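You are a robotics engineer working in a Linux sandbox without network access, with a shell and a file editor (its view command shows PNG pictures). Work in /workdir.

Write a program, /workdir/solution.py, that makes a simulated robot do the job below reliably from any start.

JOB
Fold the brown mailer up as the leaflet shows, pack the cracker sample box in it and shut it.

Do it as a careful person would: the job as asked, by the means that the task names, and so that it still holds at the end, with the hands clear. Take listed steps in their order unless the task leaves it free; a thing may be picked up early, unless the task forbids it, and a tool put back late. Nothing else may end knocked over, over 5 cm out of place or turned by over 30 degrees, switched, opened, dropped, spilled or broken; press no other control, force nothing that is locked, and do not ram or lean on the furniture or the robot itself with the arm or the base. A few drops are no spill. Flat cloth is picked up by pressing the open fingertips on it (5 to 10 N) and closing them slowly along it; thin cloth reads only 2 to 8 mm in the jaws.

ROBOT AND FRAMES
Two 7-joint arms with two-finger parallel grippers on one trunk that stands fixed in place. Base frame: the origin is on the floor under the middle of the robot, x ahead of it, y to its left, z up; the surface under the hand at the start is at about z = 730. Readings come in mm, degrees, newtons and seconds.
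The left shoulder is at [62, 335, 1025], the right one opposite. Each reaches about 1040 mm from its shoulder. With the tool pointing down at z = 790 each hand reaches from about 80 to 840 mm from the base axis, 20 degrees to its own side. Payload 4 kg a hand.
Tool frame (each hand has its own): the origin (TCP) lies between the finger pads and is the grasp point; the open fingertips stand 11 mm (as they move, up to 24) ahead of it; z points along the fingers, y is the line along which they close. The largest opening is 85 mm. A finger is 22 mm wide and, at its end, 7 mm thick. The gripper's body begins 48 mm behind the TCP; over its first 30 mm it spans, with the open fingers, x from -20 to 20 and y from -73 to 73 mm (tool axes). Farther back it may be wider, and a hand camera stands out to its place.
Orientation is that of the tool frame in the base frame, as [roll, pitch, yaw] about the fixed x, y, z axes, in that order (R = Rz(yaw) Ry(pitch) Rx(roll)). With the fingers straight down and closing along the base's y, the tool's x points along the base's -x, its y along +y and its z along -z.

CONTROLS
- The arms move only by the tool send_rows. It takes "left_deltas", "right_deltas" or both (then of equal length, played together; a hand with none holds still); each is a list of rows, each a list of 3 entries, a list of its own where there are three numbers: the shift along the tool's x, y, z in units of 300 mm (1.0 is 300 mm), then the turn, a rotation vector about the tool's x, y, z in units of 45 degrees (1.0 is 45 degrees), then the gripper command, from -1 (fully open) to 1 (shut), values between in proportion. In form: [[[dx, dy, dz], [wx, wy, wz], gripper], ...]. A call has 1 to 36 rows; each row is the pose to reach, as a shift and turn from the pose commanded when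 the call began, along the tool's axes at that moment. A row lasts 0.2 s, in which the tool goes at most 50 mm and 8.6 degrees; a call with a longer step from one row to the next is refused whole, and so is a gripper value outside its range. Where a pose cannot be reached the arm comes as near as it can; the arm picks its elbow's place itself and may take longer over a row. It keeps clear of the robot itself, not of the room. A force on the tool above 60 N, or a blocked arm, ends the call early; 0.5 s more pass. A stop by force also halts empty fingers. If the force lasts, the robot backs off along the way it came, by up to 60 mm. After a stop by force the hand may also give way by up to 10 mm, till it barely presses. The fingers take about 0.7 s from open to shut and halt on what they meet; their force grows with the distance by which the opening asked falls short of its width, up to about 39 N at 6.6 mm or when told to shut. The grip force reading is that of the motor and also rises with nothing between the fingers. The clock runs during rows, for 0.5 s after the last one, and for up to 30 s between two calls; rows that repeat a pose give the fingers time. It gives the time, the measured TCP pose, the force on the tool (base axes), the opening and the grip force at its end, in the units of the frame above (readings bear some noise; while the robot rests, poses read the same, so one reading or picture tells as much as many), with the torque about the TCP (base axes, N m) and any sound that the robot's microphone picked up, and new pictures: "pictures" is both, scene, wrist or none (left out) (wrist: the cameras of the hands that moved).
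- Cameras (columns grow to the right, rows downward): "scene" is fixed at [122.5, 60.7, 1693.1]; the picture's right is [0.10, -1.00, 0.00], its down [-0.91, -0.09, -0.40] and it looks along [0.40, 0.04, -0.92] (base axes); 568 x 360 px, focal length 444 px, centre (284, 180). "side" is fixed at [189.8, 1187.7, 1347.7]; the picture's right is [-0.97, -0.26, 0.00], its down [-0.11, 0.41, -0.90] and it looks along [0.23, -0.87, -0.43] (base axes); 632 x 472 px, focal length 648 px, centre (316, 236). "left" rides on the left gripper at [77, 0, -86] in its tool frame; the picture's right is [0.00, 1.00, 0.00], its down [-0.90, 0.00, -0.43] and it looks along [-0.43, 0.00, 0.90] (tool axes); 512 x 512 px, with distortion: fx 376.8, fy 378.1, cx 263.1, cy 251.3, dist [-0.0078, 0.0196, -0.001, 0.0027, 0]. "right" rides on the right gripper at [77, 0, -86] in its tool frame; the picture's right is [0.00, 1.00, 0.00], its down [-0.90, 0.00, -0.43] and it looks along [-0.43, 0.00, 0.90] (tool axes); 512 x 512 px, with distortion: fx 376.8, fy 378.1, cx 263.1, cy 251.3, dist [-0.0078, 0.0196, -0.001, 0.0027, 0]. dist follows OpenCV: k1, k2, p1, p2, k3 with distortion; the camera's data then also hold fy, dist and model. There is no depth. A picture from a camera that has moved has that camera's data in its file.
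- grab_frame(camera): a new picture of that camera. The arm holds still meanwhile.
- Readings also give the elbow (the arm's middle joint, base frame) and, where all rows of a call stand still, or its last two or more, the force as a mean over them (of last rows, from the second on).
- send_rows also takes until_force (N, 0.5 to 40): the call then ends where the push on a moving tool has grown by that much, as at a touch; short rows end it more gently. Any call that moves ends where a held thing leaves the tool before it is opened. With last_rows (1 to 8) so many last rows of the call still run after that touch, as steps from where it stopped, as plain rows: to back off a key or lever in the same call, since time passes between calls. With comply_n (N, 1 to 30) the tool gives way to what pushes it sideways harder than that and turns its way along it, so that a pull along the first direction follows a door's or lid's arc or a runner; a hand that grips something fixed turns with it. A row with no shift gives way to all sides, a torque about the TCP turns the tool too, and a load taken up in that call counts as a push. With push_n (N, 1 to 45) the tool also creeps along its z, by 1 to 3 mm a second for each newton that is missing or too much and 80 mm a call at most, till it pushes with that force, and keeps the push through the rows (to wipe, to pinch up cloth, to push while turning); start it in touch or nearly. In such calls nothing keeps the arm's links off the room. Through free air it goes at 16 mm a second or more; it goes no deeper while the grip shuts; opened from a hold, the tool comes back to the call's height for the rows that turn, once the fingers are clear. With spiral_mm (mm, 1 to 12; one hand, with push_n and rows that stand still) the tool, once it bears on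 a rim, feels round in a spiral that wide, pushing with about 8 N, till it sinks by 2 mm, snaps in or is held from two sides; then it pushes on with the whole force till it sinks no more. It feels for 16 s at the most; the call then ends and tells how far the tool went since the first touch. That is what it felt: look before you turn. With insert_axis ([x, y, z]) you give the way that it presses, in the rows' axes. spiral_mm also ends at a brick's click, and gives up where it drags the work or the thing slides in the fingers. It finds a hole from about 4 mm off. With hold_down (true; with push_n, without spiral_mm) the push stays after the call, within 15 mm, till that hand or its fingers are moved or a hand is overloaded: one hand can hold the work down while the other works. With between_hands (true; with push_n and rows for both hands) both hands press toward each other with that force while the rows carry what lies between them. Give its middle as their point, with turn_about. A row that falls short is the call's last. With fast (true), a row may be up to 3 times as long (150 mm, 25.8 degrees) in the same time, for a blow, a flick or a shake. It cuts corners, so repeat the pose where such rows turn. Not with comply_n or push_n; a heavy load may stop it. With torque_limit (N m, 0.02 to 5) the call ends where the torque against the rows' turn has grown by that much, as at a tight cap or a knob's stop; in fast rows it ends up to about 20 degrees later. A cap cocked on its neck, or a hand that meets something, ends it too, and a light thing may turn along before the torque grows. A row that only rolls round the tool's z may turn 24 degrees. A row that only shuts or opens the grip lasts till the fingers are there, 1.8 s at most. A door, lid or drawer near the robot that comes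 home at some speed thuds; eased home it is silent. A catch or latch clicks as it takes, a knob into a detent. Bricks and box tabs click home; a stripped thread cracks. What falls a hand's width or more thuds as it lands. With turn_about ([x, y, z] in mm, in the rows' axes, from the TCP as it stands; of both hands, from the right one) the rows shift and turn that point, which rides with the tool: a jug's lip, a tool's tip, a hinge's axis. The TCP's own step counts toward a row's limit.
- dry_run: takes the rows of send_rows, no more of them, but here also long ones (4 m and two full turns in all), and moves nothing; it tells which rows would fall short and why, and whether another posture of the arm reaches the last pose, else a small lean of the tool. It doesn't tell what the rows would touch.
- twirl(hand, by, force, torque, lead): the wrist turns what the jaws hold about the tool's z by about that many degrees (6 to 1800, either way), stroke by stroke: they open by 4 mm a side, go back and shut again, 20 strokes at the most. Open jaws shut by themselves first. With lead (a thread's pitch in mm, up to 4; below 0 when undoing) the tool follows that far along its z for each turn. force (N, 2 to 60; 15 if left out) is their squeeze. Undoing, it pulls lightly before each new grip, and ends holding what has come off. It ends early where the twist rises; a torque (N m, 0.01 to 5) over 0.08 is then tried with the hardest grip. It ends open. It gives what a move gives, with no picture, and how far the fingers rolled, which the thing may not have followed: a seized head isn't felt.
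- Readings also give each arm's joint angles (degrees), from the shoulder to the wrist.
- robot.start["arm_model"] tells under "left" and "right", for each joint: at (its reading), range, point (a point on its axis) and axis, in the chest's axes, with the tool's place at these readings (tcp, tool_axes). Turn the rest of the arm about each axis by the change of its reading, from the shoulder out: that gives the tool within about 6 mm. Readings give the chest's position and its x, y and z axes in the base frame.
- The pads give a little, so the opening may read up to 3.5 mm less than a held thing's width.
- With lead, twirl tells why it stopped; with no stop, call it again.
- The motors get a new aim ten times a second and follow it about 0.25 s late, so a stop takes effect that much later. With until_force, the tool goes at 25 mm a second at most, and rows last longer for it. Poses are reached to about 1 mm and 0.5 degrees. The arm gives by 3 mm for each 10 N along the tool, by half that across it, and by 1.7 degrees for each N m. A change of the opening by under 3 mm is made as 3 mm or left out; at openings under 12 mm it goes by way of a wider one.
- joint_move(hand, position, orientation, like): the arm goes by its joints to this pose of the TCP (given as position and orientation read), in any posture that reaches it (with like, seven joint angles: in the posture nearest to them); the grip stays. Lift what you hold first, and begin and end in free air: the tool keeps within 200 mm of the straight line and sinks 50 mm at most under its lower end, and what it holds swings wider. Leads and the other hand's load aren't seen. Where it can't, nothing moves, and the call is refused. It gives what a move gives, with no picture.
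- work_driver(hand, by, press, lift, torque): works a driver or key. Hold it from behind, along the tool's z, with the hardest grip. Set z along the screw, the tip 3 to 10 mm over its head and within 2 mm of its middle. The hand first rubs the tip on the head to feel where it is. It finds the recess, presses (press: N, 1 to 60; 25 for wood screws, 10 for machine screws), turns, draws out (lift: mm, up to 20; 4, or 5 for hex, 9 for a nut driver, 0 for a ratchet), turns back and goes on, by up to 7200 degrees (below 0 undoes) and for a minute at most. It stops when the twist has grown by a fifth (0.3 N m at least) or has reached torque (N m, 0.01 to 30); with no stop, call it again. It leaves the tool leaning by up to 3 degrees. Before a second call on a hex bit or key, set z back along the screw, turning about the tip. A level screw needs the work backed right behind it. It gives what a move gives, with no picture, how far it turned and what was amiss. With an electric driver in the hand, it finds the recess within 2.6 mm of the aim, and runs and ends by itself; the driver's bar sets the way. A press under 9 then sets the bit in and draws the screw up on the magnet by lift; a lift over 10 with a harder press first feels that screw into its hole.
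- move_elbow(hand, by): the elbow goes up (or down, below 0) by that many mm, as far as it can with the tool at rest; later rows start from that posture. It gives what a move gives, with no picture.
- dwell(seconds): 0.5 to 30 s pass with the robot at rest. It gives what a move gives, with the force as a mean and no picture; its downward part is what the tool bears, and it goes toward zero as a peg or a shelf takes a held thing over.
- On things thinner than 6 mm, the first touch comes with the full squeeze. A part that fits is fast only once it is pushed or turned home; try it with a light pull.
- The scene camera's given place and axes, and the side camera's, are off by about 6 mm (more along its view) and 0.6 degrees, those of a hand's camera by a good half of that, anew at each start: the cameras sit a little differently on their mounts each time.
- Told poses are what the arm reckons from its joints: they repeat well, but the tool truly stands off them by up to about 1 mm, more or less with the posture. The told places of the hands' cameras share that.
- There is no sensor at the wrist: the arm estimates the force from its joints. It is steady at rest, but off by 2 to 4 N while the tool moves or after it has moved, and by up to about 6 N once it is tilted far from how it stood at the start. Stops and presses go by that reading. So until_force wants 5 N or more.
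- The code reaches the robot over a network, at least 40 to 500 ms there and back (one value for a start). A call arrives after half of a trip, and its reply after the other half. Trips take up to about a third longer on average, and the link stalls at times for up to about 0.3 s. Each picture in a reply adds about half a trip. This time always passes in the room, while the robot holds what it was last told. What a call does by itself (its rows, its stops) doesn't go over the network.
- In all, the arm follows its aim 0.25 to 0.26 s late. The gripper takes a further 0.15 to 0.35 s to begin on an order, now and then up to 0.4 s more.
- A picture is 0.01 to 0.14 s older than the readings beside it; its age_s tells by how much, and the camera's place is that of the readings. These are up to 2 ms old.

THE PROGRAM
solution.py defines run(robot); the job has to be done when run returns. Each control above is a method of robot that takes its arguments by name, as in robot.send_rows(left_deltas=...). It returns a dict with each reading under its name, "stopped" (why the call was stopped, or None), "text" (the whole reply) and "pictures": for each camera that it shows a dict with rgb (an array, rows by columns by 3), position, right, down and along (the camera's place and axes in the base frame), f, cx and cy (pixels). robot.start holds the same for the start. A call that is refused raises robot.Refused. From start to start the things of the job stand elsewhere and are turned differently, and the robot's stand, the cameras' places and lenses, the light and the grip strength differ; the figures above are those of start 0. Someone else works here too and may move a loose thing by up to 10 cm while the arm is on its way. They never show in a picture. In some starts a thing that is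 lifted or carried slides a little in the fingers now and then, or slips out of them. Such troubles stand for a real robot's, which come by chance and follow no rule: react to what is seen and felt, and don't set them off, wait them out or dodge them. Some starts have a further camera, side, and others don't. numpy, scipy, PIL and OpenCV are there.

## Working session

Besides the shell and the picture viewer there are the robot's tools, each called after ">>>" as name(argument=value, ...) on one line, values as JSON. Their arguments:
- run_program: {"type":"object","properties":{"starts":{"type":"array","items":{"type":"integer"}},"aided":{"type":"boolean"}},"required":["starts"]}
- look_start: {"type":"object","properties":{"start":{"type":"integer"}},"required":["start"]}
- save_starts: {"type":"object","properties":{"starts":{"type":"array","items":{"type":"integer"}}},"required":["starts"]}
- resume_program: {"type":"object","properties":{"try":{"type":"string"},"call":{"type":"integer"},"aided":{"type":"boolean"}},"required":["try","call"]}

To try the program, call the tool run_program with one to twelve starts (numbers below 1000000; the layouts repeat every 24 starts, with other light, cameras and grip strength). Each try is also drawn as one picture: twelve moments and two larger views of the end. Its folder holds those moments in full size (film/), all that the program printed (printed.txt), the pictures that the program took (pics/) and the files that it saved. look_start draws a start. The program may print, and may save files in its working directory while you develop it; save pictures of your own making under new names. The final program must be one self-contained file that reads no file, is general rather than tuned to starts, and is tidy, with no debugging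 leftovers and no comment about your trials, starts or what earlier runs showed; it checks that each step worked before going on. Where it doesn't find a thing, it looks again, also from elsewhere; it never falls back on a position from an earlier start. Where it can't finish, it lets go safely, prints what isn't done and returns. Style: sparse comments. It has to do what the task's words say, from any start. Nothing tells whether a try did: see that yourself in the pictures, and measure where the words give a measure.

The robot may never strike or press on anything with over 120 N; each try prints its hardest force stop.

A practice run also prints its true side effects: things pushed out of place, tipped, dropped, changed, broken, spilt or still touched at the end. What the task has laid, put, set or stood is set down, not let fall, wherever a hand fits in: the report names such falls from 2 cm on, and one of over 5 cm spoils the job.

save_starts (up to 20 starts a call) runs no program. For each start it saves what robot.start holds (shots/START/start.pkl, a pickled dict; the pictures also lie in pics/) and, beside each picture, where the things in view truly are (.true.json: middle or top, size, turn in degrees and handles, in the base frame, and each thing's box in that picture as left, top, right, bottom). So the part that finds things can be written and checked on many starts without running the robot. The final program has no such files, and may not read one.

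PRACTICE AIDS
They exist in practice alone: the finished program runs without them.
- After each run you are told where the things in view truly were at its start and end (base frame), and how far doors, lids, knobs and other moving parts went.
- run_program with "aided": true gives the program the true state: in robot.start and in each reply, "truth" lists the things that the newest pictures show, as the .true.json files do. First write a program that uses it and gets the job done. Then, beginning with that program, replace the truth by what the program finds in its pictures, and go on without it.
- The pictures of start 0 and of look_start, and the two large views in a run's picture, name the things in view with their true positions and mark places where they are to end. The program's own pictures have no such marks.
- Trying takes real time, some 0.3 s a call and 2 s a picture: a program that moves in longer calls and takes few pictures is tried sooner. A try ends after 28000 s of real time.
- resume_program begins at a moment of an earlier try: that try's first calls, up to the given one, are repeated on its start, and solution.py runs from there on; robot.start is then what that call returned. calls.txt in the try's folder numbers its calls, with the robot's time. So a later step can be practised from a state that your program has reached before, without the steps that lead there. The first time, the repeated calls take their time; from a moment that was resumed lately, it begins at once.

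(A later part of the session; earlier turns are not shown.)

```bash
cd /workdir && cat dev/skills.py
```

```text
# Each fold is a list of moves for a working and a holding hand, in the frame of the mailer's floor:
# x to its right, y toward the lid, z above the table. Its first three moves hover, come down and take hold.
# The creases spring back, so all are bent far past square.
WORK, HOLD = 0, 1
TAKING_HOLD = 2
GRASP_HEIGHT, GRASP_GAP = 25.0, 49.9
RIGHT = np.array([1.0, 0.0, 0.0])
Move = namedtuple('Move', 'role poses step wait expect')


def work(*poses, step=25, wait=0.0, expect=None):
    return Move(WORK, poses, step, wait, expect)


def hold(*poses, step=25, wait=0.0, expect=None):
    return Move(HOLD, poses, step, wait, expect)


def flipped(moves, *roles):
    """The same moves with these hands rolled by half a turn."""
    return [move._replace(poses=[pose._replace(R=pose.R * [-1, -1, 1]) for pose in move.poses]) if move.role in roles else move
            for move in moves]


def raised(pose, height, gap=None):
    return Pose(pose.p + height * UP, pose.R, gap or pose.gap)


def tool(back, camera):
    return np.column_stack([camera, np.cross(camera, back), -back])


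def lid_axes(mailer=None, rise=None):
    """Hinge of the lid, the way along it and its inward normal."""
    back = 90 if mailer is None else mailer['back']
    rise = 180 - back - mailer['lid'] if rise is None else rise
    return np.array([0, 61.4 + 52.7 * cos(back), 54]), np.array([0, -cos(rise), sin(rise)]), np.array([0, -sin(rise), -cos(rise)])


def floor_press(x, y, toward, lean, gap, force):
    return tip([x, y, CARD], attitude(toward, lean), gap, (11, 0), -force * UP)


def brim_press(s, force):
    """Both fingertips on top of a side wall, clear of the lid."""
    return tip([s * 98.4, 0, 55.6], attitude(90 - 90 * s, 20), 85, (-5, 0), -force * UP)


def held_down(press, moves):
    return [hold(raised(press, 72)), hold(raised(press, 9), step=35, expect='air'), hold(raised(press, 0), press, step=8),
            *moves, hold(raised(press, 8), raised(press, 72))]


def braced(press, toward, *moves):
    """A flat panel is lifted by friction on its edge; meanwhile the holding hand draws the card against that push."""
    return [hold(press._replace(force=press.force + 11 * heading(toward)), step=5), *moves, hold(press, step=5)]


def front_held(moves, s):
    def at(z, gap):
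        return tip([s * 38, -61.4, z], attitude(90 - 90 * s, 35), gap)

    return [hold(at(80, 30)), hold(at(34, 30), expect='air'), hold(at(34, 0), expect='card'),
            *moves, hold(at(34, 30)), hold(at(80, 30))]


def fold_front(mailer, effort):
    def before(y, z, lean=-3, force=None, x=0):
        return tip([x, y, z], attitude(-90, lean), 40, (-11, 0), force)

    def edge(angle, push, down=0):
        return before(-61.4 - 53 * cos(angle), 53 * sin(angle), force=push * np.array([0, cos(angle), -sin(angle)]) - down * UP)

    def face(angle, push=0):
        return before(-61.4 - 40 * cos(angle) - 1.3 * sin(angle), 1.3 + 40 * sin(angle) - 1.3 * cos(angle), lean,
                      push * np.array([0, sin(angle), cos(angle)]), -18 * cos(toward))

    push = 22 * effort
    for toward, roles in product((90, 0, 180), ((), (WORK,), (HOLD,), (WORK, HOLD))):
        moves, lean = [], 0 if toward == 90 and WORK not in roles else 28
        press = floor_press(0, 40, toward, 45, 30, 38)
        if mailer['front'] < 22:
            moves += [work(before(-125, 40), before(-124, 12)), work(before(-123, 5), before(-120, 0, force=-4 * UP), step=8),
                      work(edge(0, 11, 8), step=6),
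                      *braced(press, -90, *[work(edge(0, push - 2, 8), step=6, expect='touch')] * 2,
                              work(*[edge(a, push if a < 35 else 16) for a in (4, 8, 14, 20, 26, 32, 40, 48, 56, 64, 70)], step=7))]
        moves += [work(before(-125, 50), before(-122, 11, lean)),
                  work(before(-105, 13, lean), *[face(a, 8) for a in (50, 70, 90, 110, 130)], face(142, 16), face(153, 22), step=12, wait=4),
                  work(face(130), face(100), face(60), before(-105, 75, lean))]
        yield flipped(held_down(press, moves), *roles)


def lift_lid(mailer, effort):
    def edge(curl, push, down=0):
        angles, lengths = curl * np.array([0.25, 1.25, 1.35]), np.array([52.7, 120, 48])
        return tip([0, 61.4 + lengths @ cos(angles), lengths @ sin(angles)], R, 40, lead,
                   -push * np.array([0, cos(angles[2]), sin(angles[2])]) - down * UP)

    R, lead, push, press = attitude(90, -3), (-11, 0), 16 * effort, floor_press(0, -25, -90, 15, 85, 32 * effort)
    moves = [work(tip([0, 292, 40], R, 40, lead)),
             work(tip([0, 290, 5], R, 40, lead), tip([0, 287, 0], R, 40, lead, -4 * UP), step=10),
             work(edge(0, push, 8), edge(0, push, 8), *[edge(a, push) for a in (1.5, 3, 6, 10)], step=8),
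             work(*[edge(a, 12) for a in (20, 30, 40, 48)], step=20, wait=1),
             work(tip([0, 250, 175], R, 40, lead), step=45)]
    for roles in ((), (WORK,), (HOLD,)):
        yield flipped(held_down(press, moves), *roles)


def fold_back(mailer, effort):
    def fork(out, rise, gap, lean=52, hinge=114.1, pull=0):
        way = np.array([0, cos(rise), sin(rise)])
        return tip([0, hinge, 1.3] + out * way, attitude(camera, lean, 90), gap, force=pull * way)

    def under(y, z, force=None):
        return tip([0, y, z], attitude(camera, 38, 90), 0, (0, 10 * cos(camera)), force)

    def face(angle, push):
        return under(61.4 + 38 * cos(angle) + 1.3 * sin(angle), 1.3 + 38 * sin(angle) - 1.3 * cos(angle), push * np.array([0, -sin(angle), cos(angle)]))

    for camera in (0, 180):
        moves = []
        if mailer['back'] < 25:
            moves += [work(fork(205, 30, 85), fork(148, 27, 85)),
                      work(fork(140, 30, 40), fork(134, 32, 0), step=5, wait=1, expect='card'),
                      work(*[fork(186.7, a, 0, max(87 - a, -3), 61.4, 7) for a in range(35, 96, 10)], step=20, wait=1),
                      work(*[fork(186.7, a, 0, 87 - a, 61.4) for a in (85, 75, 65, 58)], step=35),
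                      work(fork(186.7, 58, 0, 29, 61.4)._replace(gap=50)),
                      work(fork(240, 56, 50, 34, 61.4), fork(260, 40, 0, 38, 61.4), step=45)]
        moves += [work(under(260, 80), under(230, 28), under(130, 28), step=45),
                  work(*[face(a, np.interp(a, [90, 110, 140, 153], [4, 10, 17, 26])) for a in (50, 70, 90, 110, 125, 140, 153)], step=9, wait=5),
                  work(face(110, 0), face(80, 0), under(160, 40), under(260, 60))]
        yield held_down(floor_press(0, -25, -90, 15, 85, 32 * effort), moves)


def fold_ears(mailer, effort, s):
    def behind(angle, end, z=20):
        return tip([s * (95 + 35 * cos(angle) + 15 * sin(angle)), end * (65 - 35 * sin(angle) + 15 * cos(angle)), z], R)

    out = 90 - 90 * s
    R, moves = attitude(out, 25, out - 30 * s), []
    for end, name in ((-1, 'front'), (1, 'back')):
        angle = mailer[f'{SIDES[s]} {name} ear']
        if angle < 50:
            moves += [work(tip([s * 185, end * 115, 75 if not moves else 20], R), tip([s * 185, end * 115, 20], R), tip([s * 128, end * 112, 20], R), step=40)]
        else:
            moves += [work(tip([s * 165, end * 60, 75 if not moves else 20], R), tip([s * 165, end * 60, 20], R), step=40)]
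        moves += [work(*[behind(a, end) for a in (-20, 10, 40, 70, 95, 120, 135, 153) if a > min(angle, 80) - 45], step=18, wait=3),
                  work(behind(120, end), behind(90, end), behind(60, end), tip([s * 185, end * 20, 20], R), step=45)]
    moves += [work(tip([s * 185, 20, 75], R), step=45)]
    for roles in ((), (WORK,), (HOLD,)):
        yield flipped(held_down(floor_press(-s * 20, 0, 180 - out, 25, 30, 25), moves), *roles)


def fold_side(mailer, effort, s):
    def leant(outward, forward=0):
        return spin([0, s, 0], outward) @ attitude(90, forward, -90)

    def outside(x, z, force=None):
        return tip([s * x, 0, z], leant(5), 45, (0, s * 22.5), force)

    def edge(angle, push, down=0):
        return outside(151.3 + 58.2 * cos(angle), 58.2 * sin(angle), -push * np.array([s * cos(angle), 0, sin(angle)]) - down * UP)

    def near(x, z, gap, forward=0):
        return tip([s * x, 25, z], leant(40, forward), gap, (-11, -s * gap / 2))

    def far(z, gap, outward, forward):
        return tip([s * 100, 25, z], leant(outward, forward), gap, (-11, s * gap / 2))

    def astride(z, gap, down=0):
        return tip([s * 95, 25, z], leant(0, 52), gap, (-11, 0), -down * UP)

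    side, push, moves = SIDES[s], 21 * effort, []
    presses = [astride(11, 8, force) for force in (10, 20, 25, 30, 35, 40, 45)]
    if mailer.frame.local(mailer.corners(f'{side} inner'))[:, 2].max() < 22:
        moves += [work(outside(222, 40)),
                  work(outside(219, 5), outside(216, 0, -4 * UP), step=10),
                  work(edge(0, push, 8), edge(0, push, 8), *[edge(a, push) for a in (4, 8, 14, 22, 30, 40, 50, 60, 70)], step=8, wait=1),
                  work(outside(228, 45), near(226, 16, 0), step=45)]
    moves += [work(near(226, 16, 0), near(192, 16, 0), near(178, 52, 0), near(152, 74, 0), near(130, 80, 0), step=15),
              work(near(112, 65, 44), near(98, 65, 44, 5), near(86, 65, 44, 10), step=10),
              work(near(74, 62, 44, 15), near(66, 59, 44, 20), step=10)]
    moves += [work(far(*shape), step=5, wait=0.2) for shape in ((33, 44, 27, 35), (34, 40, 14, 45), (34, 33, 0, 52), (26, 24, 0, 52), (18, 15, 0, 52))]
    moves += [work(astride(17, 8), wait=1, expect='touch'),
              work(*presses[:-1], astride(19, 8)._replace(gap=14), astride(17, 8), *presses, wait=0.6, expect='click'),
              work(astride(14, 8)), work(astride(14, 8)._replace(gap=30)), work(astride(80, 30))]
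    yield held_down(floor_press(0, 0, 90 + 90 * s, 25, 30, 36 * effort), moves)
    yield flipped(held_down(floor_press(0, 0, 90 + 90 * s, 42, 30, 36 * effort), moves), HOLD)


def fold_wing(mailer, effort, s):
    def pinch(angle, gap, back=0):
        out = s * RIGHT * cos(angle) + inward * sin(angle)
        away = cos(50) * up + sin(50) * out
        return tip(hinge + 87 * s * RIGHT + 84 * up + 32 * out + back * away, tool(away, sin(50) * up - cos(50) * out), gap)

    def fork(x, gap, behind=3):
        return tip(hinge + x * s * RIGHT + 76 * up + (gap / 2 - behind) * inward,
                   tool(cos(70) * up + sin(70) * s * RIGHT, sin(70) * up - cos(70) * s * RIGHT), gap)

    (hinge, up, inward), start, moves = lid_axes(mailer), mailer[f'{SIDES[s]} wing'], []
    if start < 50:
        moves += [work(pinch(start, 60, 45), pinch(start, 60)), work(pinch(start, 0), wait=0.6, expect='card'),
                  work(*[pinch(a, 0) for a in np.linspace(start, 108, 15)], wait=2),
                  work(*[pinch(a, 0) for a in np.linspace(100, 62, 6)]),
                  work(pinch(62, 0)._replace(gap=30)), work(pinch(62, 30, 60), fork(165, 30, 12))]
    moves += [work(fork(150, 30, 12), fork(110, 30, 10), fork(98, 40, 9), fork(88, 44, 8), fork(78, 42, 7), step=10),
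              work(fork(72, 36), fork(64, 28), step=8), work(fork(61, 18, 2), fork(60, 11, 1.3), step=4, wait=4),
              work(fork(66, 30), fork(80, 44), fork(110, 44), fork(150, 44), step=10)]
    for roles in ((), (HOLD,)):
        yield flipped(front_held(moves, -s), *roles)


def fold_tuck(mailer, effort):
    def pinch(angle, gap, back=0):
        out = up * cos(angle) + inward * sin(angle)
        return tip(hinge + 40 * s * RIGHT + 120 * up + (28 + back) * out,
                   tool(cos(50) * out + sin(50) * s * RIGHT, sin(50) * out - cos(50) * s * RIGHT), gap)

    (hinge, up, inward), start = lid_axes(mailer), mailer['tuck']
    for s in SIDES:
        moves = [work(pinch(start, 60, 45), pinch(start, 60)), work(pinch(start, 0), wait=0.6, expect='card'),
                 work(*[pinch(a, 0) for a in np.linspace(start, 100, 14)], wait=3),
                 work(*[pinch(a, 0) for a in np.linspace(92, 60, 5)]),
                 work(pinch(60, 0)._replace(gap=30)), work(pinch(60, 30, 50))]
        for roles in ((), (HOLD,)):
            yield flipped(front_held(moves, -s), *roles)


def shut_lid(mailer, effort):
    def behind(y, z):
        return tip([0, y, z], attitude(90 + 90 * s), 85, (0, -s * 49))

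    def lid(rise, along=79, lean=None, push=0):
        (hinge, up, inward), lean = lid_axes(rise=rise), rise + 7 if lean is None else lean
        return tip(hinge + along * up - 1.3 * inward, attitude(90 + 90 * s, lean, 90), 85, (0, -s * (49 if rise > lean else 42.5)), push * inward)

    def before(x, y, z, camera=-90):
        return tip([s * x, y, z], attitude(camera, 30), 50, (-11, 0))

    def tuck(rise, angle, along=34):
        hinge, up, inward = lid_axes(rise=rise)
        out, normal = up * cos(angle) + inward * sin(angle), inward * cos(angle) - up * sin(angle)
        return before(0, *(hinge + 120 * up + along * out - 1.3 * normal)[1:])._replace(force=np.interp(angle, [55, 100], [0, 18 * effort]) * normal)

    for s in SIDES:
        lowering = [work(behind(185, 130)), work(behind(120, 135), lid(100, 98, 0), lid(85, 95, 0), step=20),
                    work(lid(70, 90, 10), lid(60, 85, 20), lid(50, 80, 30), lid(45, 78, 35), lid(36, 76, 42, 3), lid(27, 78, push=4), step=10, wait=2)]
        yield [*held_down(brim_press(s, 22), lowering),
               hold(before(130, -100, 135, 45 * s - 90), before(0, -100, 135), step=45),
               hold(*[tuck(27, angle) for angle in (30, 50, 65, 80, 95, 108, 118)], step=7, wait=0.4),
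               work(lid(22, push=6), step=4), hold(tuck(22, 116, 33), step=5),
               work(lid(18, push=7), step=4), hold(tuck(18, 106, 25), step=5),
               work(lid(15, push=7), step=4), hold(before(0, -75, 72), before(0, -120, 90), step=15),
               work(*[lid(rise, 80, push=3) for rise in (8, 3, 0, -2, -4)], step=4, wait=3), work(raised(lid(-4, 80), 60), step=15)]


def lay_in(mailer, effort):
    for camera in (0, 180):
        yield set_down(Pose(np.array([0, 0, GRASP_HEIGHT + CARD]), attitude(camera), GRASP_GAP), 66)


def pick_up(pose, gap):
    return [work(raised(pose, 70, gap)), work(raised(pose, 0, gap), expect='air'), work(pose, wait=0.2, expect='crackers')]


def set_down(pose, height):
    return [work(raised(pose, height), expect='crackers'), work(pose, step=10, expect='ground'),
            work(raised(pose, 0, 64)), work(raised(pose, 70, 64))]


def handles(mailer):
    """Where to take the mailer to slide it: by the front wall while that stands free, else by pressing on a side wall."""
    if mailer['front'] < 60:
        return [tip([s * 125, 0, CARD], attitude(camera), 85, force=-12 * UP) for s in SIDES for camera in (0, 180)]
    if mailer['back'] + mailer['lid'] > 75:
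        return [brim_press(s, 12) for s in SIDES]
    return [tip([0, -61.4, 16], attitude(camera)) for camera in (0, 180)]


def slide(handle, spots):
    run, gap = [Frame(*spot).carry(handle) for spot in spots], max(handle.gap, 32)
    return [work(raised(run[0], 62, gap)), work(raised(run[0], 5, gap), expect='air'),
            work(run[0], step=3, wait=0.4, expect=None if handle.gap else 'card'),
            work(*run, step=20, wait=0.4), work(raised(run[-1], 0, gap), wait=0.4), work(raised(run[-1], 62, gap))]
```

```bash
cd /workdir && cat dev/plan.py; cat dev/sum.sh dev/st.sh dev/off.py dev/ed.py dev/names.py
```

```text
# Balls that cover a hand: x, y, distance behind the TCP, radius.
HAND_BALLS = np.array([[0, 0, -10, 22], [0, 25, 20, 28], [0, -25, 20, 28], [0, 46, 68, 32], [0, -46, 68, 32], [72, 0, 105, 34],
                       [-20, 0, 110, 40], [35, 0, 150, 56], [0, 0, 225, 60], [0, 0, 309, 75]], float)
TRUNK_FRONT = 165.0
CRACKERS_MIDDLE = np.array([-15.0, 0.0, 0.0])
Plan = namedtuple('Plan', 'strain spot moves hands route')


def strain(value, fine, limit):
    """0 where the value is fine, 1 at its limit, and steeply more beyond."""
    return np.maximum((value - fine) / (limit - fine), 0) ** 3


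def turned(spots, vectors):
    c, s = cos(spots[..., 2:]), sin(spots[..., 2:])
    x, y, z = np.asarray(vectors).T
    return np.stack([c * x - s * y, s * x + c * y, z + 0 * c], -1)


def placed(spots, points):
    """Points of the mailer's frame as they stand at each spot (x, y, yaw)."""
    return turned(spots, points) + (spots * [1, 1, 0] + TABLE * UP)[..., None, :]


def between(a, b, count):
    change = b - a
    change[..., 2] = wrap(change[..., 2])
    return a[..., None, :] + np.linspace(0, 1, count)[:, None] * change[..., None, :]


def travel(a, b):
    return np.hypot(np.linalg.norm((b - a)[..., :2], axis=-1), 2 * wrap((b - a)[..., 2]))


def glide(stops):
    """Spots along these stops, set close at both ends so that the standing panels aren't jolted."""
    stops = np.array(stops)
    stops[:, 2] = np.unwrap(stops[:, 2], period=360)
    gone = np.r_[0, travel(stops[:-1], stops[1:]).cumsum()]
    eased = gone[-1] * sin(np.linspace(0, 90, int(gone[-1] / 8) + 6)) ** 2
    return np.column_stack([np.interp(eased, gone, values) for values in stops.T])


def hand_balls(poses):
    return np.array([pose.p + (HAND_BALLS[:, :3] * [1, 1, -1]) @ pose.R.T for pose in poses])


class Room:
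    """What is known of the table and the things on it, and where on it each fold can be made."""

    def __init__(self, hands, edges, leaflet, crackers):
        self.hands, self.edges, self.leaflet, self.crackers = hands, edges, leaflet, crackers

    def with_crackers(self, crackers):
        return Room(self.hands, self.edges, self.leaflet, crackers)

    def inland(self, points):
        return (self.edges[:, 3] - points @ self.edges[:, :3].T).min(-1, initial=1000)

    def off_leaflet(self, points):
        """The distance from the leaflet's stand and from the back of the table behind it."""
        x, y, z = np.moveaxis(self.leaflet.local(points), -1, 0)
        stand = np.maximum.reduce([np.abs(x) - 210, z - 265, 0.47 * z - 0.88 * (y + 96)])
        return np.minimum(stand, 125 - y - 0.15 * np.abs(x))

    def on_table(self, points):
        return (self.inland(points) > 0) & (self.off_leaflet(points) > 0)

    def off_crackers(self, points):
        return (np.abs(self.crackers.local(points) - CRACKERS_MIDDLE) - [55, 27, 28]).max(-1)

    def clearance(self, points):
        return np.minimum(self.off_leaflet(points), self.off_crackers(points) if self.crackers else np.inf)

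    def passes(self, path):
        room = (self.off_leaflet(hand_balls(path)) - HAND_BALLS[:, 3]).min(1)
        return room.min() >= min(15, room[0], room[-1]) - 2

    def crowding(self, mailer, spots):
        """The strain of having the mailer at these spots."""
        rim = placed(spots, mailer.frame.local(mailer.rim(slice(None, None, 7))))
        return (strain(self.clearance(rim).min(-1), 35, 8) + strain(self.inland(placed(spots, PANELS['floor'][3])).min(-1), 25, -10)
                + strain(self.inland(rim).min(-1), 0, -160) + strain(rim[..., 0].min(-1) - TRUNK_FRONT, 35, 8))

    def hemming(self, mailer, spots):
        """The strain of picking the cracker box up beside the mailer at these spots."""
        rim = placed(spots, mailer.frame.local(mailer.rim(slice(None, None, 5))))
        x, y, z = np.moveaxis(np.abs(self.crackers.local(rim)), -1, 0)
        return strain(np.where(z > 70, np.hypot(x, y) - 100, np.maximum(x, y) - 55).min(-1), 25, 0)

    def reaching(self, hand, spots, poses):
        """The strain of going through these poses of the mailer's frame, for each run of spots."""
        def runs(values):
            return values.reshape(len(spots), -1, 3)

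        p, R = np.array([pose.p for pose in poses]), np.array([pose.R for pose in poses])
        wrist, forearm, bend, roll = hand.posture(runs(placed(spots, p)), runs(turned(spots, R[..., 0])), runs(turned(spots, R[..., 2])))
        reach = np.linalg.norm(wrist - hand.shoulder, axis=-1)
        total = (strain(reach.max(1), 630, 725) + strain(reach.min(1), 350, 250) + strain(bend.max(1), 92, 120)
                 + strain(np.abs(roll).max(1), 115, 180) + strain(wrist[..., 0].min(1), 260, 130)
                 + strain(np.linalg.norm((wrist - FOREARM * forearm)[..., :2], axis=-1).min(1), 300, 235))
        pressed = [pose.p for pose in poses if pose.force is not None and pose.force[2] < -35]
        if pressed:
            total += strain(np.linalg.norm(runs(placed(spots, pressed)) - hand.shoulder, axis=-1).max(1), 730, 880)
        soles = [pose.p + s * (pose.gap / 2 + 7) * pose.R[:, 1] for pose in poses for s in (1, -1)
                 if pose.p[2] < 24 and pose.force is not None and pose.force[2] < -3]
        if soles:
            total += strain(self.inland(runs(placed(spots, soles))).min(1), 25, -3)
        near = total < 3
        room = self.clearance(placed(spots[near], np.vstack(hand_balls(poses)))) - np.tile(HAND_BALLS[:, 3], len(poses))
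        total[near] += strain(room.min((1, 2)), 40, 5)
        return total, np.concatenate([wrist, wrist - 160 * forearm], 1)

    def posing(self, hand, poses):
        """The strain of going through these poses of the base frame."""
        return self.with_crackers(None).reaching(hand, np.zeros((1, 1, 3)), [raised(pose, -TABLE) for pose in poses])[0][0]

    def hovering(self, hand, pose):
        """The strain of waiting at this pose: well off the leaflet and the wall, and with the elbow not right above the shoulder."""
        balls = hand_balls([pose])[0]
        return (self.posing(hand, [pose]) + strain((self.off_leaflet(balls) - HAND_BALLS[:, 3]).min(), 160, 40)
                + strain(np.linalg.norm(balls[-1] - hand.shoulder - UPPER_ARM * UP), 400, 270))

    def lookout(self, hand, target):
        poses = [viewpoint(hand, target, *turn) for turn in ((0, 0), (-20, 0), (20, 0), (-20, -15), (10, 35), (40, 25), (-20, 70))]
        return poses[np.argmin([self.hovering(hand, pose) + 0.03 * k for k, pose in enumerate(poses)])]

    def refuge(self, hand, points):
        """A pose in which this hand leaves the other room to work at these points."""
        limit = max(hand.side * point[1] for point in points)
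        poses = [tip([x, hand.side * (limit + aside), TABLE + 300], attitude(hand.side * 90, 5), 85)
                 for x in (260, 320, 390, 460) for aside in (340, 290, 240, 190)]
        return min(poses, key=lambda pose: self.hovering(hand, pose) + strain(hand.side * pose.p[1] - limit, 330, 170))

    def effort(self, spots, moves, hands):
        total, arms = 0, []
        for role, hand in enumerate(hands):
            poses = []
            for pose in (pose for move in moves if move.role == role for pose in move.poses):
                holding = pose.force is not None and pose.force[2] < -7 and pose.p[2] < 35
                if not poses or holding or np.linalg.norm(pose.p - poses[-1].p) + 200 * np.linalg.norm(pose.R - poses[-1].R) > 35:
                    poses.append(pose)
            if poses:
                cost, arm = self.reaching(hand, spots[:, None], poses)
                total, arms = total + cost, arms + [arm]
        if len(arms) == 2:
            near = total < 3
            a, b = (arm[near] for arm in arms)
            total[near] += strain(np.linalg.norm(a[:, :, None] - b[:, None], axis=-1).min((1, 2)), 200, 130)
            total[near] += strain(hands[0].side * (a[..., 1].mean(1) - b[..., 1].mean(1)), 280, 80)
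        return total

    def options(self, spots, variants, workers):
        """For each spot the least strain of any variant with any worker, and which that is."""
        ways = [(moves, (hand, *(other for other in self.hands if other is not hand))) for moves in variants for hand in workers]
        costs = np.array([self.effort(spots, *way) + 0.004 * k for k, way in enumerate(ways)])
        return costs.min(0), [ways[k] for k in costs.argmin(0)]

    def lattice(self, cell, yaws):
        spots = np.array(list(product(range(250, 800, cell), range(-450, 500, cell), yaws)), float)
        centres = spots * [1, 1, 0] + TABLE * UP
        return spots[(self.inland(centres) > 60) & (self.clearance(centres) > 80)]

    def route(self, mailer, goal):
        """The strain and the legs (hand, grip, spots) of sliding the mailer to goal."""
        here = mailer.frame.spot
        vias = np.vstack([between(here, goal, 5)[1:4], self.lattice(50, range(-180, 180, 20))])
        detour = (travel(here, vias) + travel(vias, goal) - travel(here, goal)) / 1000
        vias, detour = vias[np.argsort(detour)[:500]], np.sort(detour)[:500]
        legs = between(here, vias, 7), between(vias, goal, 7)
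        whole = np.concatenate(legs, 1)
        base = detour + np.maximum(self.crowding(mailer, whole).max(1) - self.crowding(mailer, here), 0)
        grips = list(product(self.hands, handles(mailer)))
        both, first, second = (np.array([self.reaching(hand, run, [grip])[0] for hand, grip in grips]) for run in (whole, *legs))
        single, double = base + both.min(0), base + np.maximum(first.min(0), second.min(0)) + 0.3
        if single.min() <= double.min():
            k = single.argmin()
            return single[k], [(*grips[both[:, k].argmin()], [vias[k], goal])]
        k = double.argmin()
        return double[k], [(*grips[first[:, k].argmin()], [vias[k]]), (*grips[second[:, k].argmin()], [goal])]

    def plan(self, mailer, variants, later, packing, shunned=(), bother=0.15):
        """Where and how to make a fold: as the mailer lies if that goes well, else at a spot that also suits the later ones."""
        def shunning(spots):
            hemming = self.hemming(mailer, spots) if packing and not mailer.holds(self.crackers.o) else 0
            return hemming + sum(strain(travel(spots, spot), 160, 10) for spot in shunned)

        here, workers = mailer.frame.spot, self.pickers() if packing else self.hands
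        (cost,), (way,) = self.options(here[None], variants, workers)
        best = Plan(cost + shunning(here), here, *way, [])
        if best.strain < bother + 0.2:
            return best
        spots = self.lattice(30, range(-180, 180, 10))
        crowding = self.crowding(mailer, spots) + shunning(spots)
        spots, crowding = spots[crowding < 1], crowding[crowding < 1]
        costs, ways = self.options(spots, variants, workers)
        short = np.argsort(costs + crowding + travel(here, spots) / 4000)[:400]
        rank, worst = (costs + crowding + travel(here, spots) / 4000)[short], 0
        for others in later:
            worst = np.maximum(worst, self.options(spots[short], others, self.hands)[0])
            rank += np.minimum(worst, 0.4) / 4
        for k in short[np.argsort(rank)[[k for k in (0, 3, 8, 20, 50) if k < len(short)]]]:
            cost, route = self.route(mailer, spots[k])
            best = min(best, Plan(costs[k] + crowding[k] + cost ** 2 + bother, spots[k], *ways[k], route), key=lambda plan: plan.strain)
            if cost < 0.4:
                break
        return best

    def picking(self, hand, spots):
        """The strain of holding the cracker box along each run of spots."""
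        free = self.with_crackers(None)
        return np.min([free.reaching(hand, spots, [Pose(GRASP_HEIGHT * UP, attitude(camera), 85)])[0] for camera in (0, 180)], 0)

    def pickers(self):
        costs = [self.picking(hand, self.crackers.spot[None, None])[0] for hand in self.hands]
        return [hand for hand, cost in zip(self.hands, costs) if cost < min(costs) + 0.3]

    def asides(self, mailer):
        """Scattered places on the fringe of the work for the cracker box, each with its strain and the hand to take it there."""
        here, rim, chosen = self.crackers.spot, mailer.rim(), []
        spots = self.with_crackers(None).lattice(20, self.leaflet.yaw + np.array([0, 90]))
        spots = spots[self.inland(placed(spots, list(product((-65, 65), (-27, 27), [0])))).min(1) > 25]
        for spot in sorted(spots, key=lambda spot: -np.hypot(spot[0] - 560, spot[1])):
            if any(np.linalg.norm((spot - other)[:2]) < 120 for other in chosen):
                continue
            spot[2] = here[2] + wrap(2 * (spot[2] - here[2])) / 2
            run = between(here, spot, 10)
            cost, hand = min(((self.picking(hand, run[None])[0], hand) for hand in self.hands), key=lambda option: option[0])
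            lid = min(self.with_crackers(Frame(*stop)).off_crackers(rim[rim[:, 2] > TABLE + 60]).min(initial=99) for stop in run[1:])
            if cost < 0.5 and lid > 60 and self.with_crackers(Frame(*spot)).off_crackers(rim).min() > 35:
                chosen.append(spot)
                yield cost / 2 + travel(here, spot) / 2500, Frame(*spot), hand

    def carrying(self, mailer, goal, hand):
        """The moves that take the cracker box to goal; into the mailer they go round its lid."""
        x, y, _ = mailer.frame.local(self.crackers.o)
        packing, inside, options = goal is mailer.frame, mailer.holds(self.crackers.o), []
        vias = [[np.copysign(max(abs(x), 230), x), depth, 0] for depth in (y, 0)] if packing and y > 0 and not inside else []
        stops = np.array([self.crackers.o, *map(mailer.frame.point, vias), goal.o])
        shares = np.r_[0, np.linalg.norm(np.diff(stops, axis=0), axis=1).cumsum()]
        rim = mailer.rim()
        crossed = rim[np.linalg.norm((rim[:, None] - np.linspace(stops[0], stops[-1]))[..., :2], axis=-1).min(1) < 90]
        floor, height = CARD * packing, min(crossed[:, 2].max(initial=TABLE) - TABLE + 12, 66)
        for camera, turn in product((0, 180), wrap(goal.yaw - self.crackers.yaw + np.array([0, 180]))):
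            run = [Pose(stop + GRASP_HEIGHT * UP, attitude(self.crackers.yaw + camera + turn * share), GRASP_GAP)
                   for stop, share in zip(stops, shares / shares[-1])]
            cost = self.posing(hand, hand.line(run, start=run[0])) + abs(turn) / 1000
            options.append((cost, [*pick_up(run[0], 68 if inside else 85),
                                   work(*[raised(pose, floor + height) for pose in run[:-1]], expect='crackers'),
                                   *set_down(raised(run[-1], floor), height)]))
        return min(options, key=lambda option: option[0])[1]
#!/bin/bash
# one line per fold attempt
for d in runs/$1_start*; do echo "== $d $(stat -c %y $d/look01.pkl | cut -c12-16)-$(stat -c %y $d/log.txt | cut -c12-16)"; python3 - $d <<'P'
import sys,re
out=[];lo=1;err=0
for l in open(sys.argv[1]+'/log.txt'):
    if l.startswith('CHECKPOINT'): out.append('|'+l.split()[1])
    elif l.startswith('PLAN'): w=l.split(); s=float(w[w.index('strain')+1]); out.append(('>' if w[-1]!='0' else w[-2][0])+(f'{s:.1f}' if s>.5 else ''))
    elif l.startswith(('ABORT','OUT','ASIDE','DIST','Stopped','CPU','The ')): out.append(l.strip()[:60])
    elif l.startswith('MEASURE'):
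        m=re.search(r'\] ([\d.]+)(?: err (\S+) (\S+) (\S+))?',l); lo=min(lo,float(m[1])); err=max(err,*(abs(float(x)) for x in m.groups()[1:])) if m[2] else err
print(' '.join(out),'minshare',lo,'maxerr',err)
P
done
#!/bin/bash
awk "/CHECKPOINT $2 /{p=1} /CHECKPOINT $(($2+1)) /{p=0} p" runs/$1/log.txt | grep -v 'left the tool' | cut -c1-${3:-150}
import pickle,json,sys,time,glob,os
SAVED='';OFFLINE=1
exec(''.join(open(f'dev/{p}.py').read() for p in 'core dbg model sight fit skills plan job'.split()))
class Rb: pass
def robot_at(s):
    r=Rb(); r.start=pickle.load(open(f'shots/{s%24}/start.pkl','rb')); return r
def load_look(f):
    d=pickle.load(open(f,'rb'))
    for p in d['pictures'].values(): p['rgb']=cv2.imdecode(p['rgb'],1)
    return d
def views_of(d): return [View(n,d['pictures'][n],m) for n,m in d['mounts'].items()]
def true_mailer(d): return Mailer(d['guess']|{k:a for k,a in d.get('last',{}).items() if k in LONG}|true_values(d['truth']))
def overlay(d,V,Ms,size=330,half=None):
    out=[]
    for v in V:
        im=np.ascontiguousarray(d['pictures'][v.name]['rgb'][...,::-1]); P=v.project(Ms[0].rim()); c=(P.min(0)+P.max(0))/2; h=half or min(max(np.ptp(P,axis=0))/2+25,300); k=size/2/h
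        if h==300: c=np.array(im.shape[1::-1])/2
        im=cv2.warpAffine(im,np.array([[k,0,size/2-k*c[0]],[0,k,size/2-k*c[1]]]),(size,size),flags=cv2.INTER_CUBIC); im=np.uint8(255*(im/255)**.7)
        for M,col in zip(Ms[1:],((0,255,0),(255,0,255),(255,255,0))):
            for n in PANELS: cv2.polylines(im,[np.int32(np.clip((v.project(M.corners(n))-c)*k+size/2,-3000,3000)*16)],True,col,1,cv2.LINE_AA,4)
        out.append(im)
    return np.hstack(out)
def sheet(rows,cols,f='v/a.png'):
    rows=rows+[rows[0]*0]*(-len(rows)%cols); cv2.imwrite(f,np.vstack([np.hstack(rows[i:i+cols]) for i in range(0,len(rows),cols)]))
def sub(f,a,b):
    f='dev/'+f+'.py'; s=open(f).read(); assert s.count(a)==1,(f,s.count(a),a); open(f,'w').write(s.replace(a,b))
def block(f,a,z,b):
    f='dev/'+f+'.py'; s=open(f).read(); i=s.index(a); j=s.index(z,i+1) if z else len(s); open(f,'w').write(s[:i]+b+s[j:])
# undefined names and attributes in solution.py
import ast,builtins,re,sys
src=open(sys.argv[1] if len(sys.argv)>1 else 'solution.py').read(); t=ast.parse(src)
defs=set(dir(builtins)); loads=set(); attrs=set(); selfs=set()
for n in ast.walk(t):
    if isinstance(n,(ast.FunctionDef,ast.ClassDef)): defs.add(n.name)
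    elif isinstance(n,ast.arg): defs.add(n.arg)
    elif isinstance(n,ast.alias): defs.add(n.asname or n.name)
    elif isinstance(n,ast.ExceptHandler): defs.add(n.name)
    elif isinstance(n,ast.Name): (loads if isinstance(n.ctx,ast.Load) else defs).add(n.id)
    elif isinstance(n,ast.Attribute):
        if isinstance(n.ctx,ast.Store): attrs.add(n.attr)
        elif isinstance(n.value,ast.Name) and n.value.id in('self','hand','job','room','mailer','view'): selfs.add(n.attr)
fn={n.name for n in ast.walk(t) if isinstance(n,ast.FunctionDef)}
print('undefined',loads-defs,'attrs',selfs-attrs-fn,'unused',[d for d in (defs|attrs)-set(dir(builtins))-{None} if len(re.findall(r'\b'+d+r'\b',src))<2])
```

```bash
cd /workdir && dev/sum.sh 055; dev/st.sh 055_start260 4 170; dev/st.sh 055_start260 5 170 | head -70
```

```text
== runs/055_start109 02:31-02:58
|0 > > >0.6 l0.7 |1 r |2 > l |3 > l |4 > l |5 r |6 > l |7 r |8 > r |9 > l |10 l |11 > l The cracker box is packed and the mailer is shut. CPU 40.197836477 270 MB minshare 0.8 maxerr 2.2
== runs/055_start135 02:31-02:54
|0 > > r |1 l |2 > l |3 > r |4 l |5 r |6 > l |7 > r |8 r |9 > l |10 l |11 > l The cracker box is packed and the mailer is shut. CPU 35.794506669 270 MB minshare 0.87 maxerr 2.3
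== runs/055_start235 02:31-02:57
|0 > > >0.6 ASIDE 0.05980725578503472 [370. -30. -49.] r |1 l |2 > l |3 > r |4 l |5 > r |6 > l |7 l DISTURBED l |8 > r |9 > l |10 l |11 > r The cracker box is packed and the mailer is shut. CPU 38.108703588 268 MB minshare 0.88 maxerr 1.7
== runs/055_start260 02:31-02:56
|0 > > >0.6 l |1 r |2 > r |3 > r |4 l |5 > ABORT at 1 air False > ABORT at 1 air False >0.6 ABORT at 1 air False >0.8 ABORT at 1 air False r1.1 |6 > l |7 r |8 > r |9 > l |10 l |11 > l The cracker box is packed and the mailer is shut. CPU 46.897079255 269 MB minshare 0.72 maxerr 6.1
== runs/055_start285 02:31-02:53
|0 l |1 > l |2 l |3 > r |4 l |5 > r |6 l |7 > r |8 > r |9 l |10 > r |11 > l The cracker box is packed and the mailer is shut. CPU 29.053021882 269 MB minshare 0.82 maxerr 2.4
== runs/055_start310 02:31-02:56
|0 l |1 > l |2 l |3 > r |4 l l |5 r |6 l |7 l OUT OF REACH > r |8 r |9 > l |10 l |11 > l The cracker box is packed and the mailer is shut. CPU 31.104508969 268 MB minshare 0.73 maxerr 7.5
== runs/055_start339 02:31-02:56
|0 > r |1 l |2 l |3 > l |4 > l |5 > r |6 > l |7 l |8 > r |9 > l |10 l |11 > r The cracker box is packed and the mailer is shut. CPU 37.922567472 269 MB minshare 0.78 maxerr 1.5
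== runs/055_start83 02:31-03:00
|0 > l l |1 > l |2 > l |3 > r |4 l |5 > r |6 > l |7 l |8 > r |9 > l |10 l |11 > r The cracker box is packed and the mailer is shut. CPU 48.617619482 268 MB minshare 0.76 maxerr 1.4
CHECKPOINT 4 345.2 [array([ 35,  19,  32,  88, -24,  55, -83]), array([ 21,  18,  21,  89, -22,  55, -79])]
PLAN turn the left ears in try 0 strain 0.01 [662.9 -27.1 -89.1] left 0
CHECK 352s [662.7 -26.6 -89.3] 0.64 err -0.1 5.9 -0.5 
  353s r 10 0 78 d2 g30.3/0 F 0 0 0 |  | -1 6 -1 
  357s r 10 0 15 d2 g30.3/0 F 0 1 1 |  | -1 6 -1 
  359s r 9 0 7 d19 g30.3/5 F -1 1 24 |  | -1 6 -1 
CHECK 361s [662.7 -26.5 -89.4] 0.64 err -0.0 5.9 -0.4 
  366s l -127 -113 19 d1 g0.0/24 F 1 -3 -2 |  | -1 6 -1 
  372s l -70 -36 21 d1 g0.0/25 F -4 -4 1 | F=73 lfe=161 | -1 6 -1 
  373s l -184 -20 20 d1 g0.0/24 F 0 -3 -1 | lfe=91 | -1 6 -1 
  376s l -138 119 26 d13 g0.0/24 F -9 4 4 | B=92 lbe=-43 | 2 4 -1 
  382s l -71 35 20 d1 g0.0/24 F 1 -3 0 | B=80 lbe=126 | 10 4 -2 
  384s l -185 20 20 d1 g0.0/24 F -2 -5 0 | lbe=71 | 10 4 -2 
  385s l -185 19 75 d1 g0.0/25 F -1 -2 -3 |  | 10 4 -2 
  388s r 10 0 79 d0 g29.6/0 F 1 1 0 |  | 7 3 -3 
MEASURE 392s [667.  -34.4 -91. ] 0.91 err -0.4 -1.0 -1.0 lfe=91(83) lbe=71(83)
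  crackers [ 376.  -292.2 -163. ] 0.23 err [-2.7  2.9  1. ] 0
CHECKPOINT 5 392.0 [array([ 37,  20,  35,  88, -26,  56, -82]), array([ 21,  18,  21,  89, -22,  55, -80])]
PLAN roll the right wall over and lock it try 0 strain 0.17 [ 610.  -60. -100.] right 1
CHECK 404s [667.6 -33.  -91.3] 0.70 err 1.0 -1.1 -0.3 
  405s r 0 -61 79 d0 g31.8/0 F 0 1 1 |  | 0 -1 -1 
   >> stopped in row 3 (right hand): the force on the tool changed by as much as was asked; the commanded pose now lies on the row's line, as far along as the tool got
  408s r 0 -61 51 d0 g31.8/0 F 0 1 4 |  | 0 -1 -1 
ABORT at 1 air False
MEASURE 418s [666.9 -34.6 -91. ] 0.92 err -0.5 -0.9 -1.0 lbe=71(83) ro=0 ri=-0
  crackers [ 375.5 -290.7 -163. ] 0.23 err [-2.6  1.3  1. ] 0
PLAN roll the right wall over and lock it try 0 strain 0.37 [ 610.  -60. -100.] right 1
CHECK 431s [667.7 -32.9 -91.4] 0.69 err 1.2 -1.3 -0.3 
  432s r 0 -62 78 d1 g31.8/0 F 0 0 1 |  | -1 0 -1 
   >> stopped in row 3 (right hand): the force on the tool changed by as much as was asked; the commanded pose now lies on the row's line, as far along as the tool got
  435s r 0 -62 51 d0 g32.6/0 F 1 1 3 |  | -1 0 -1 
ABORT at 1 air False
MEASURE 445s [666.7 -34.6 -91. ] 0.92 err -0.6 -0.8 -1.0 lbe=71(83) ro=0 ri=-0
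  crackers [ 375.  -291.2 -163. ] 0.23 err [-2.   1.7  1. ] 0
PLAN roll the right wall over and lock it try 0 strain 0.57 [ 610.  -60. -100.] right 1
CHECK 456s [668.  -32.8 -91.4] 0.68 err 1.2 -1.6 -0.2 
  458s r 0 -61 78 d1 g31.4/0 F 0 0 1 |  | -1 0 -1 
   >> stopped in row 3 (right hand): the force on the tool changed by as much as was asked; the commanded pose now lies on the row's line, as far along as the tool got
  460s r 0 -61 51 d0 g31.8/1 F 0 0 3 |  | -1 0 -1 
ABORT at 1 air False
MEASURE 471s [666.8 -34.7 -90.9] 0.91 err -0.7 -0.8 -1.1 lbe=71(83) ro=0 ri=-0
  crackers [ 376.5 -291.7 -163. ] 0.23 err [-3.3  2.6  1. ] 0
PLAN roll the right wall over and lock it try 0 strain 0.77 [ 610.  -60. -100.] right 1
CHECK 483s [667.7 -33.7 -91.3] 0.67 err 0.3 -1.3 -0.4 
  485s r 1 -62 78 d2 g32.6/0 F -1 -1 0 |  | -1 0 -1 
   >> stopped in row 3 (right hand): the force on the tool changed by as much as was asked; the commanded pose now lies on the row's line, as far along as the tool got
  487s r 1 -61 49 d0 g32.6/0 F 0 1 0 | F=75 | -1 0 -1 
ABORT at 1 air False
MEASURE 498s [667.9 -34.2 -91.2] 0.91 err -0.2 -0.9 -0.8 lbe=71(83) ro=0 ri=-0
  crackers [ 376.  -292.2 -163. ] 0.23 err [-2.7  2.9  1. ] 0
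PLAN roll the right wall over and lock it try 0 strain 1.07 [667.9 -34.2 -91.2] right 0
CHECK 507s [667.3 -34.8 -91. ] 0.81 err -1.0 -0.1 -0.8 
  508s l 8 0 82 d0 g30.3/0 F 1 -4 0 |  | 0 -1 -1 
  511s l 8 0 19 d1 g30.3/0 F 0 -4 0 |  | 0 -1 -1 
  514s l 9 0 10 d28 g32.6/4 F -1 -3 31 |  | 0 0 -1 
CHECK 515s [667.7 -34.7 -91.1] 0.83 err -0.9 0.1 -0.7 
  521s r 199 -2 44 d3 g45.1/0 F 0 0 1 |  | 0 0 -1 
  522s r 194 -3 2 d3 g45.5/1 F 2 2 3 |  | 0 0 -1 
  527s r 146 -2 52 d9 g46.2/4 F 6 3 8 | rt=7 ri=65 | -4 0 -1 
  530s r 225 35 18 d2 g0.0/24 F -2 0 1 | rt=0 ri=31 | -4 0 -1 
  533s r 130 35 82 d2 g0.0/24 F 1 0 1 | ro=37 rt=11 ri=61 | -4 0 -1 
  536s r 104 36 54 d2 g44.4/1 F 2 2 2 | ro=57 ri=94 | -4 0 -1 
  537s r 84 35 50 d3 g44.4/2 F 1 2 3 | rfe=87 rbe=88 ro=82 rt=8 ri=89 | -4 0 -1 
  538s r 83 33 50 d2 g44.0/0 F 0 1 2 | ri=97 | -4 0 -1 
  541s r 81 33 51 d4 g40.7/2 F -4 0 7 | rfe=92 ro=86 ri=104 | -4 1 -1 
  542s r 78 32 53 d11 g36.6/17 F -5 -2 14 | ro=89 rt=1 ri=116 | -4 1 -1 
  545s r 83 33 43 d10 g26.3/10 F -6 1 11 | F=78 rfe=90 rbe=90 rt=16 ri=123 | -4 1 -1 
  547s r 84 33 39 d14 g22.9/24 F -7 0 16 | rt=27 | -4 1 -1 
  548s r 87 33 34 d11 g16.3/19 F -8 1 12 | F=81 rt=41 | -4 1 -0 
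  551s r 90 34 24 d12 g10.4/9 F 3 0 19 | B=82 rt=56 ri=121 | -4 1 -0 
  553s r 91 34 23 d20 g9.2/21 F 1 0 27 | rt=59 | -4 1 -0 
  555s r 91 34 23 d23 g9.2/21 F 2 0 30 |  | -4 1 -0 
  557s r 91 34 23 d27 g9.2/21 F 1 2 35 | ri=118 | -4 1 -0 
  558s r 91 34 22 d31 g9.2/21 F 2 1 40 | F=83 rt=65 ri=115 | -4 1 -0 
  560s r 91 34 22 d34 g9.2/21 F 2 1 44 | rt=68 ri=112 | -4 1 -0 
   >> heard: click, click
  565s r 90 32 25 d3 g10.7/2 F 2 1 -1 | F=88 B=88 rt=84 ri=95 | -4 1 -0 
  567s r 91 33 23 d3 g9.6/5 F 3 -1 3 |  | -4 1 -0 
  569s r 91 32 23 d3 g30.0/0 F -1 1 2 |  | -4 1 -0 
  570s r 87 33 88 d1 g30.0/0 F -1 0 0 |  | -4 1 -0 
  572s l 10 -1 81 d2 g29.2/0 F -2 -3 0 |  | -4 0 -0 
UNWIND right [ -32   27  -56   86 -159  -55   67]
    to [ 40  22  53  89 -37  62 -66]
MEASURE 589s [667.9 -31.1 -91. ] 0.90 err -1.1 0.1 -1.0 lbe=71(83) ro=90 ri=97(94)
  crackers [ 375.5 -290.7 -163. ] 0.23 err [-2.6  1.3  1. ] 0
```

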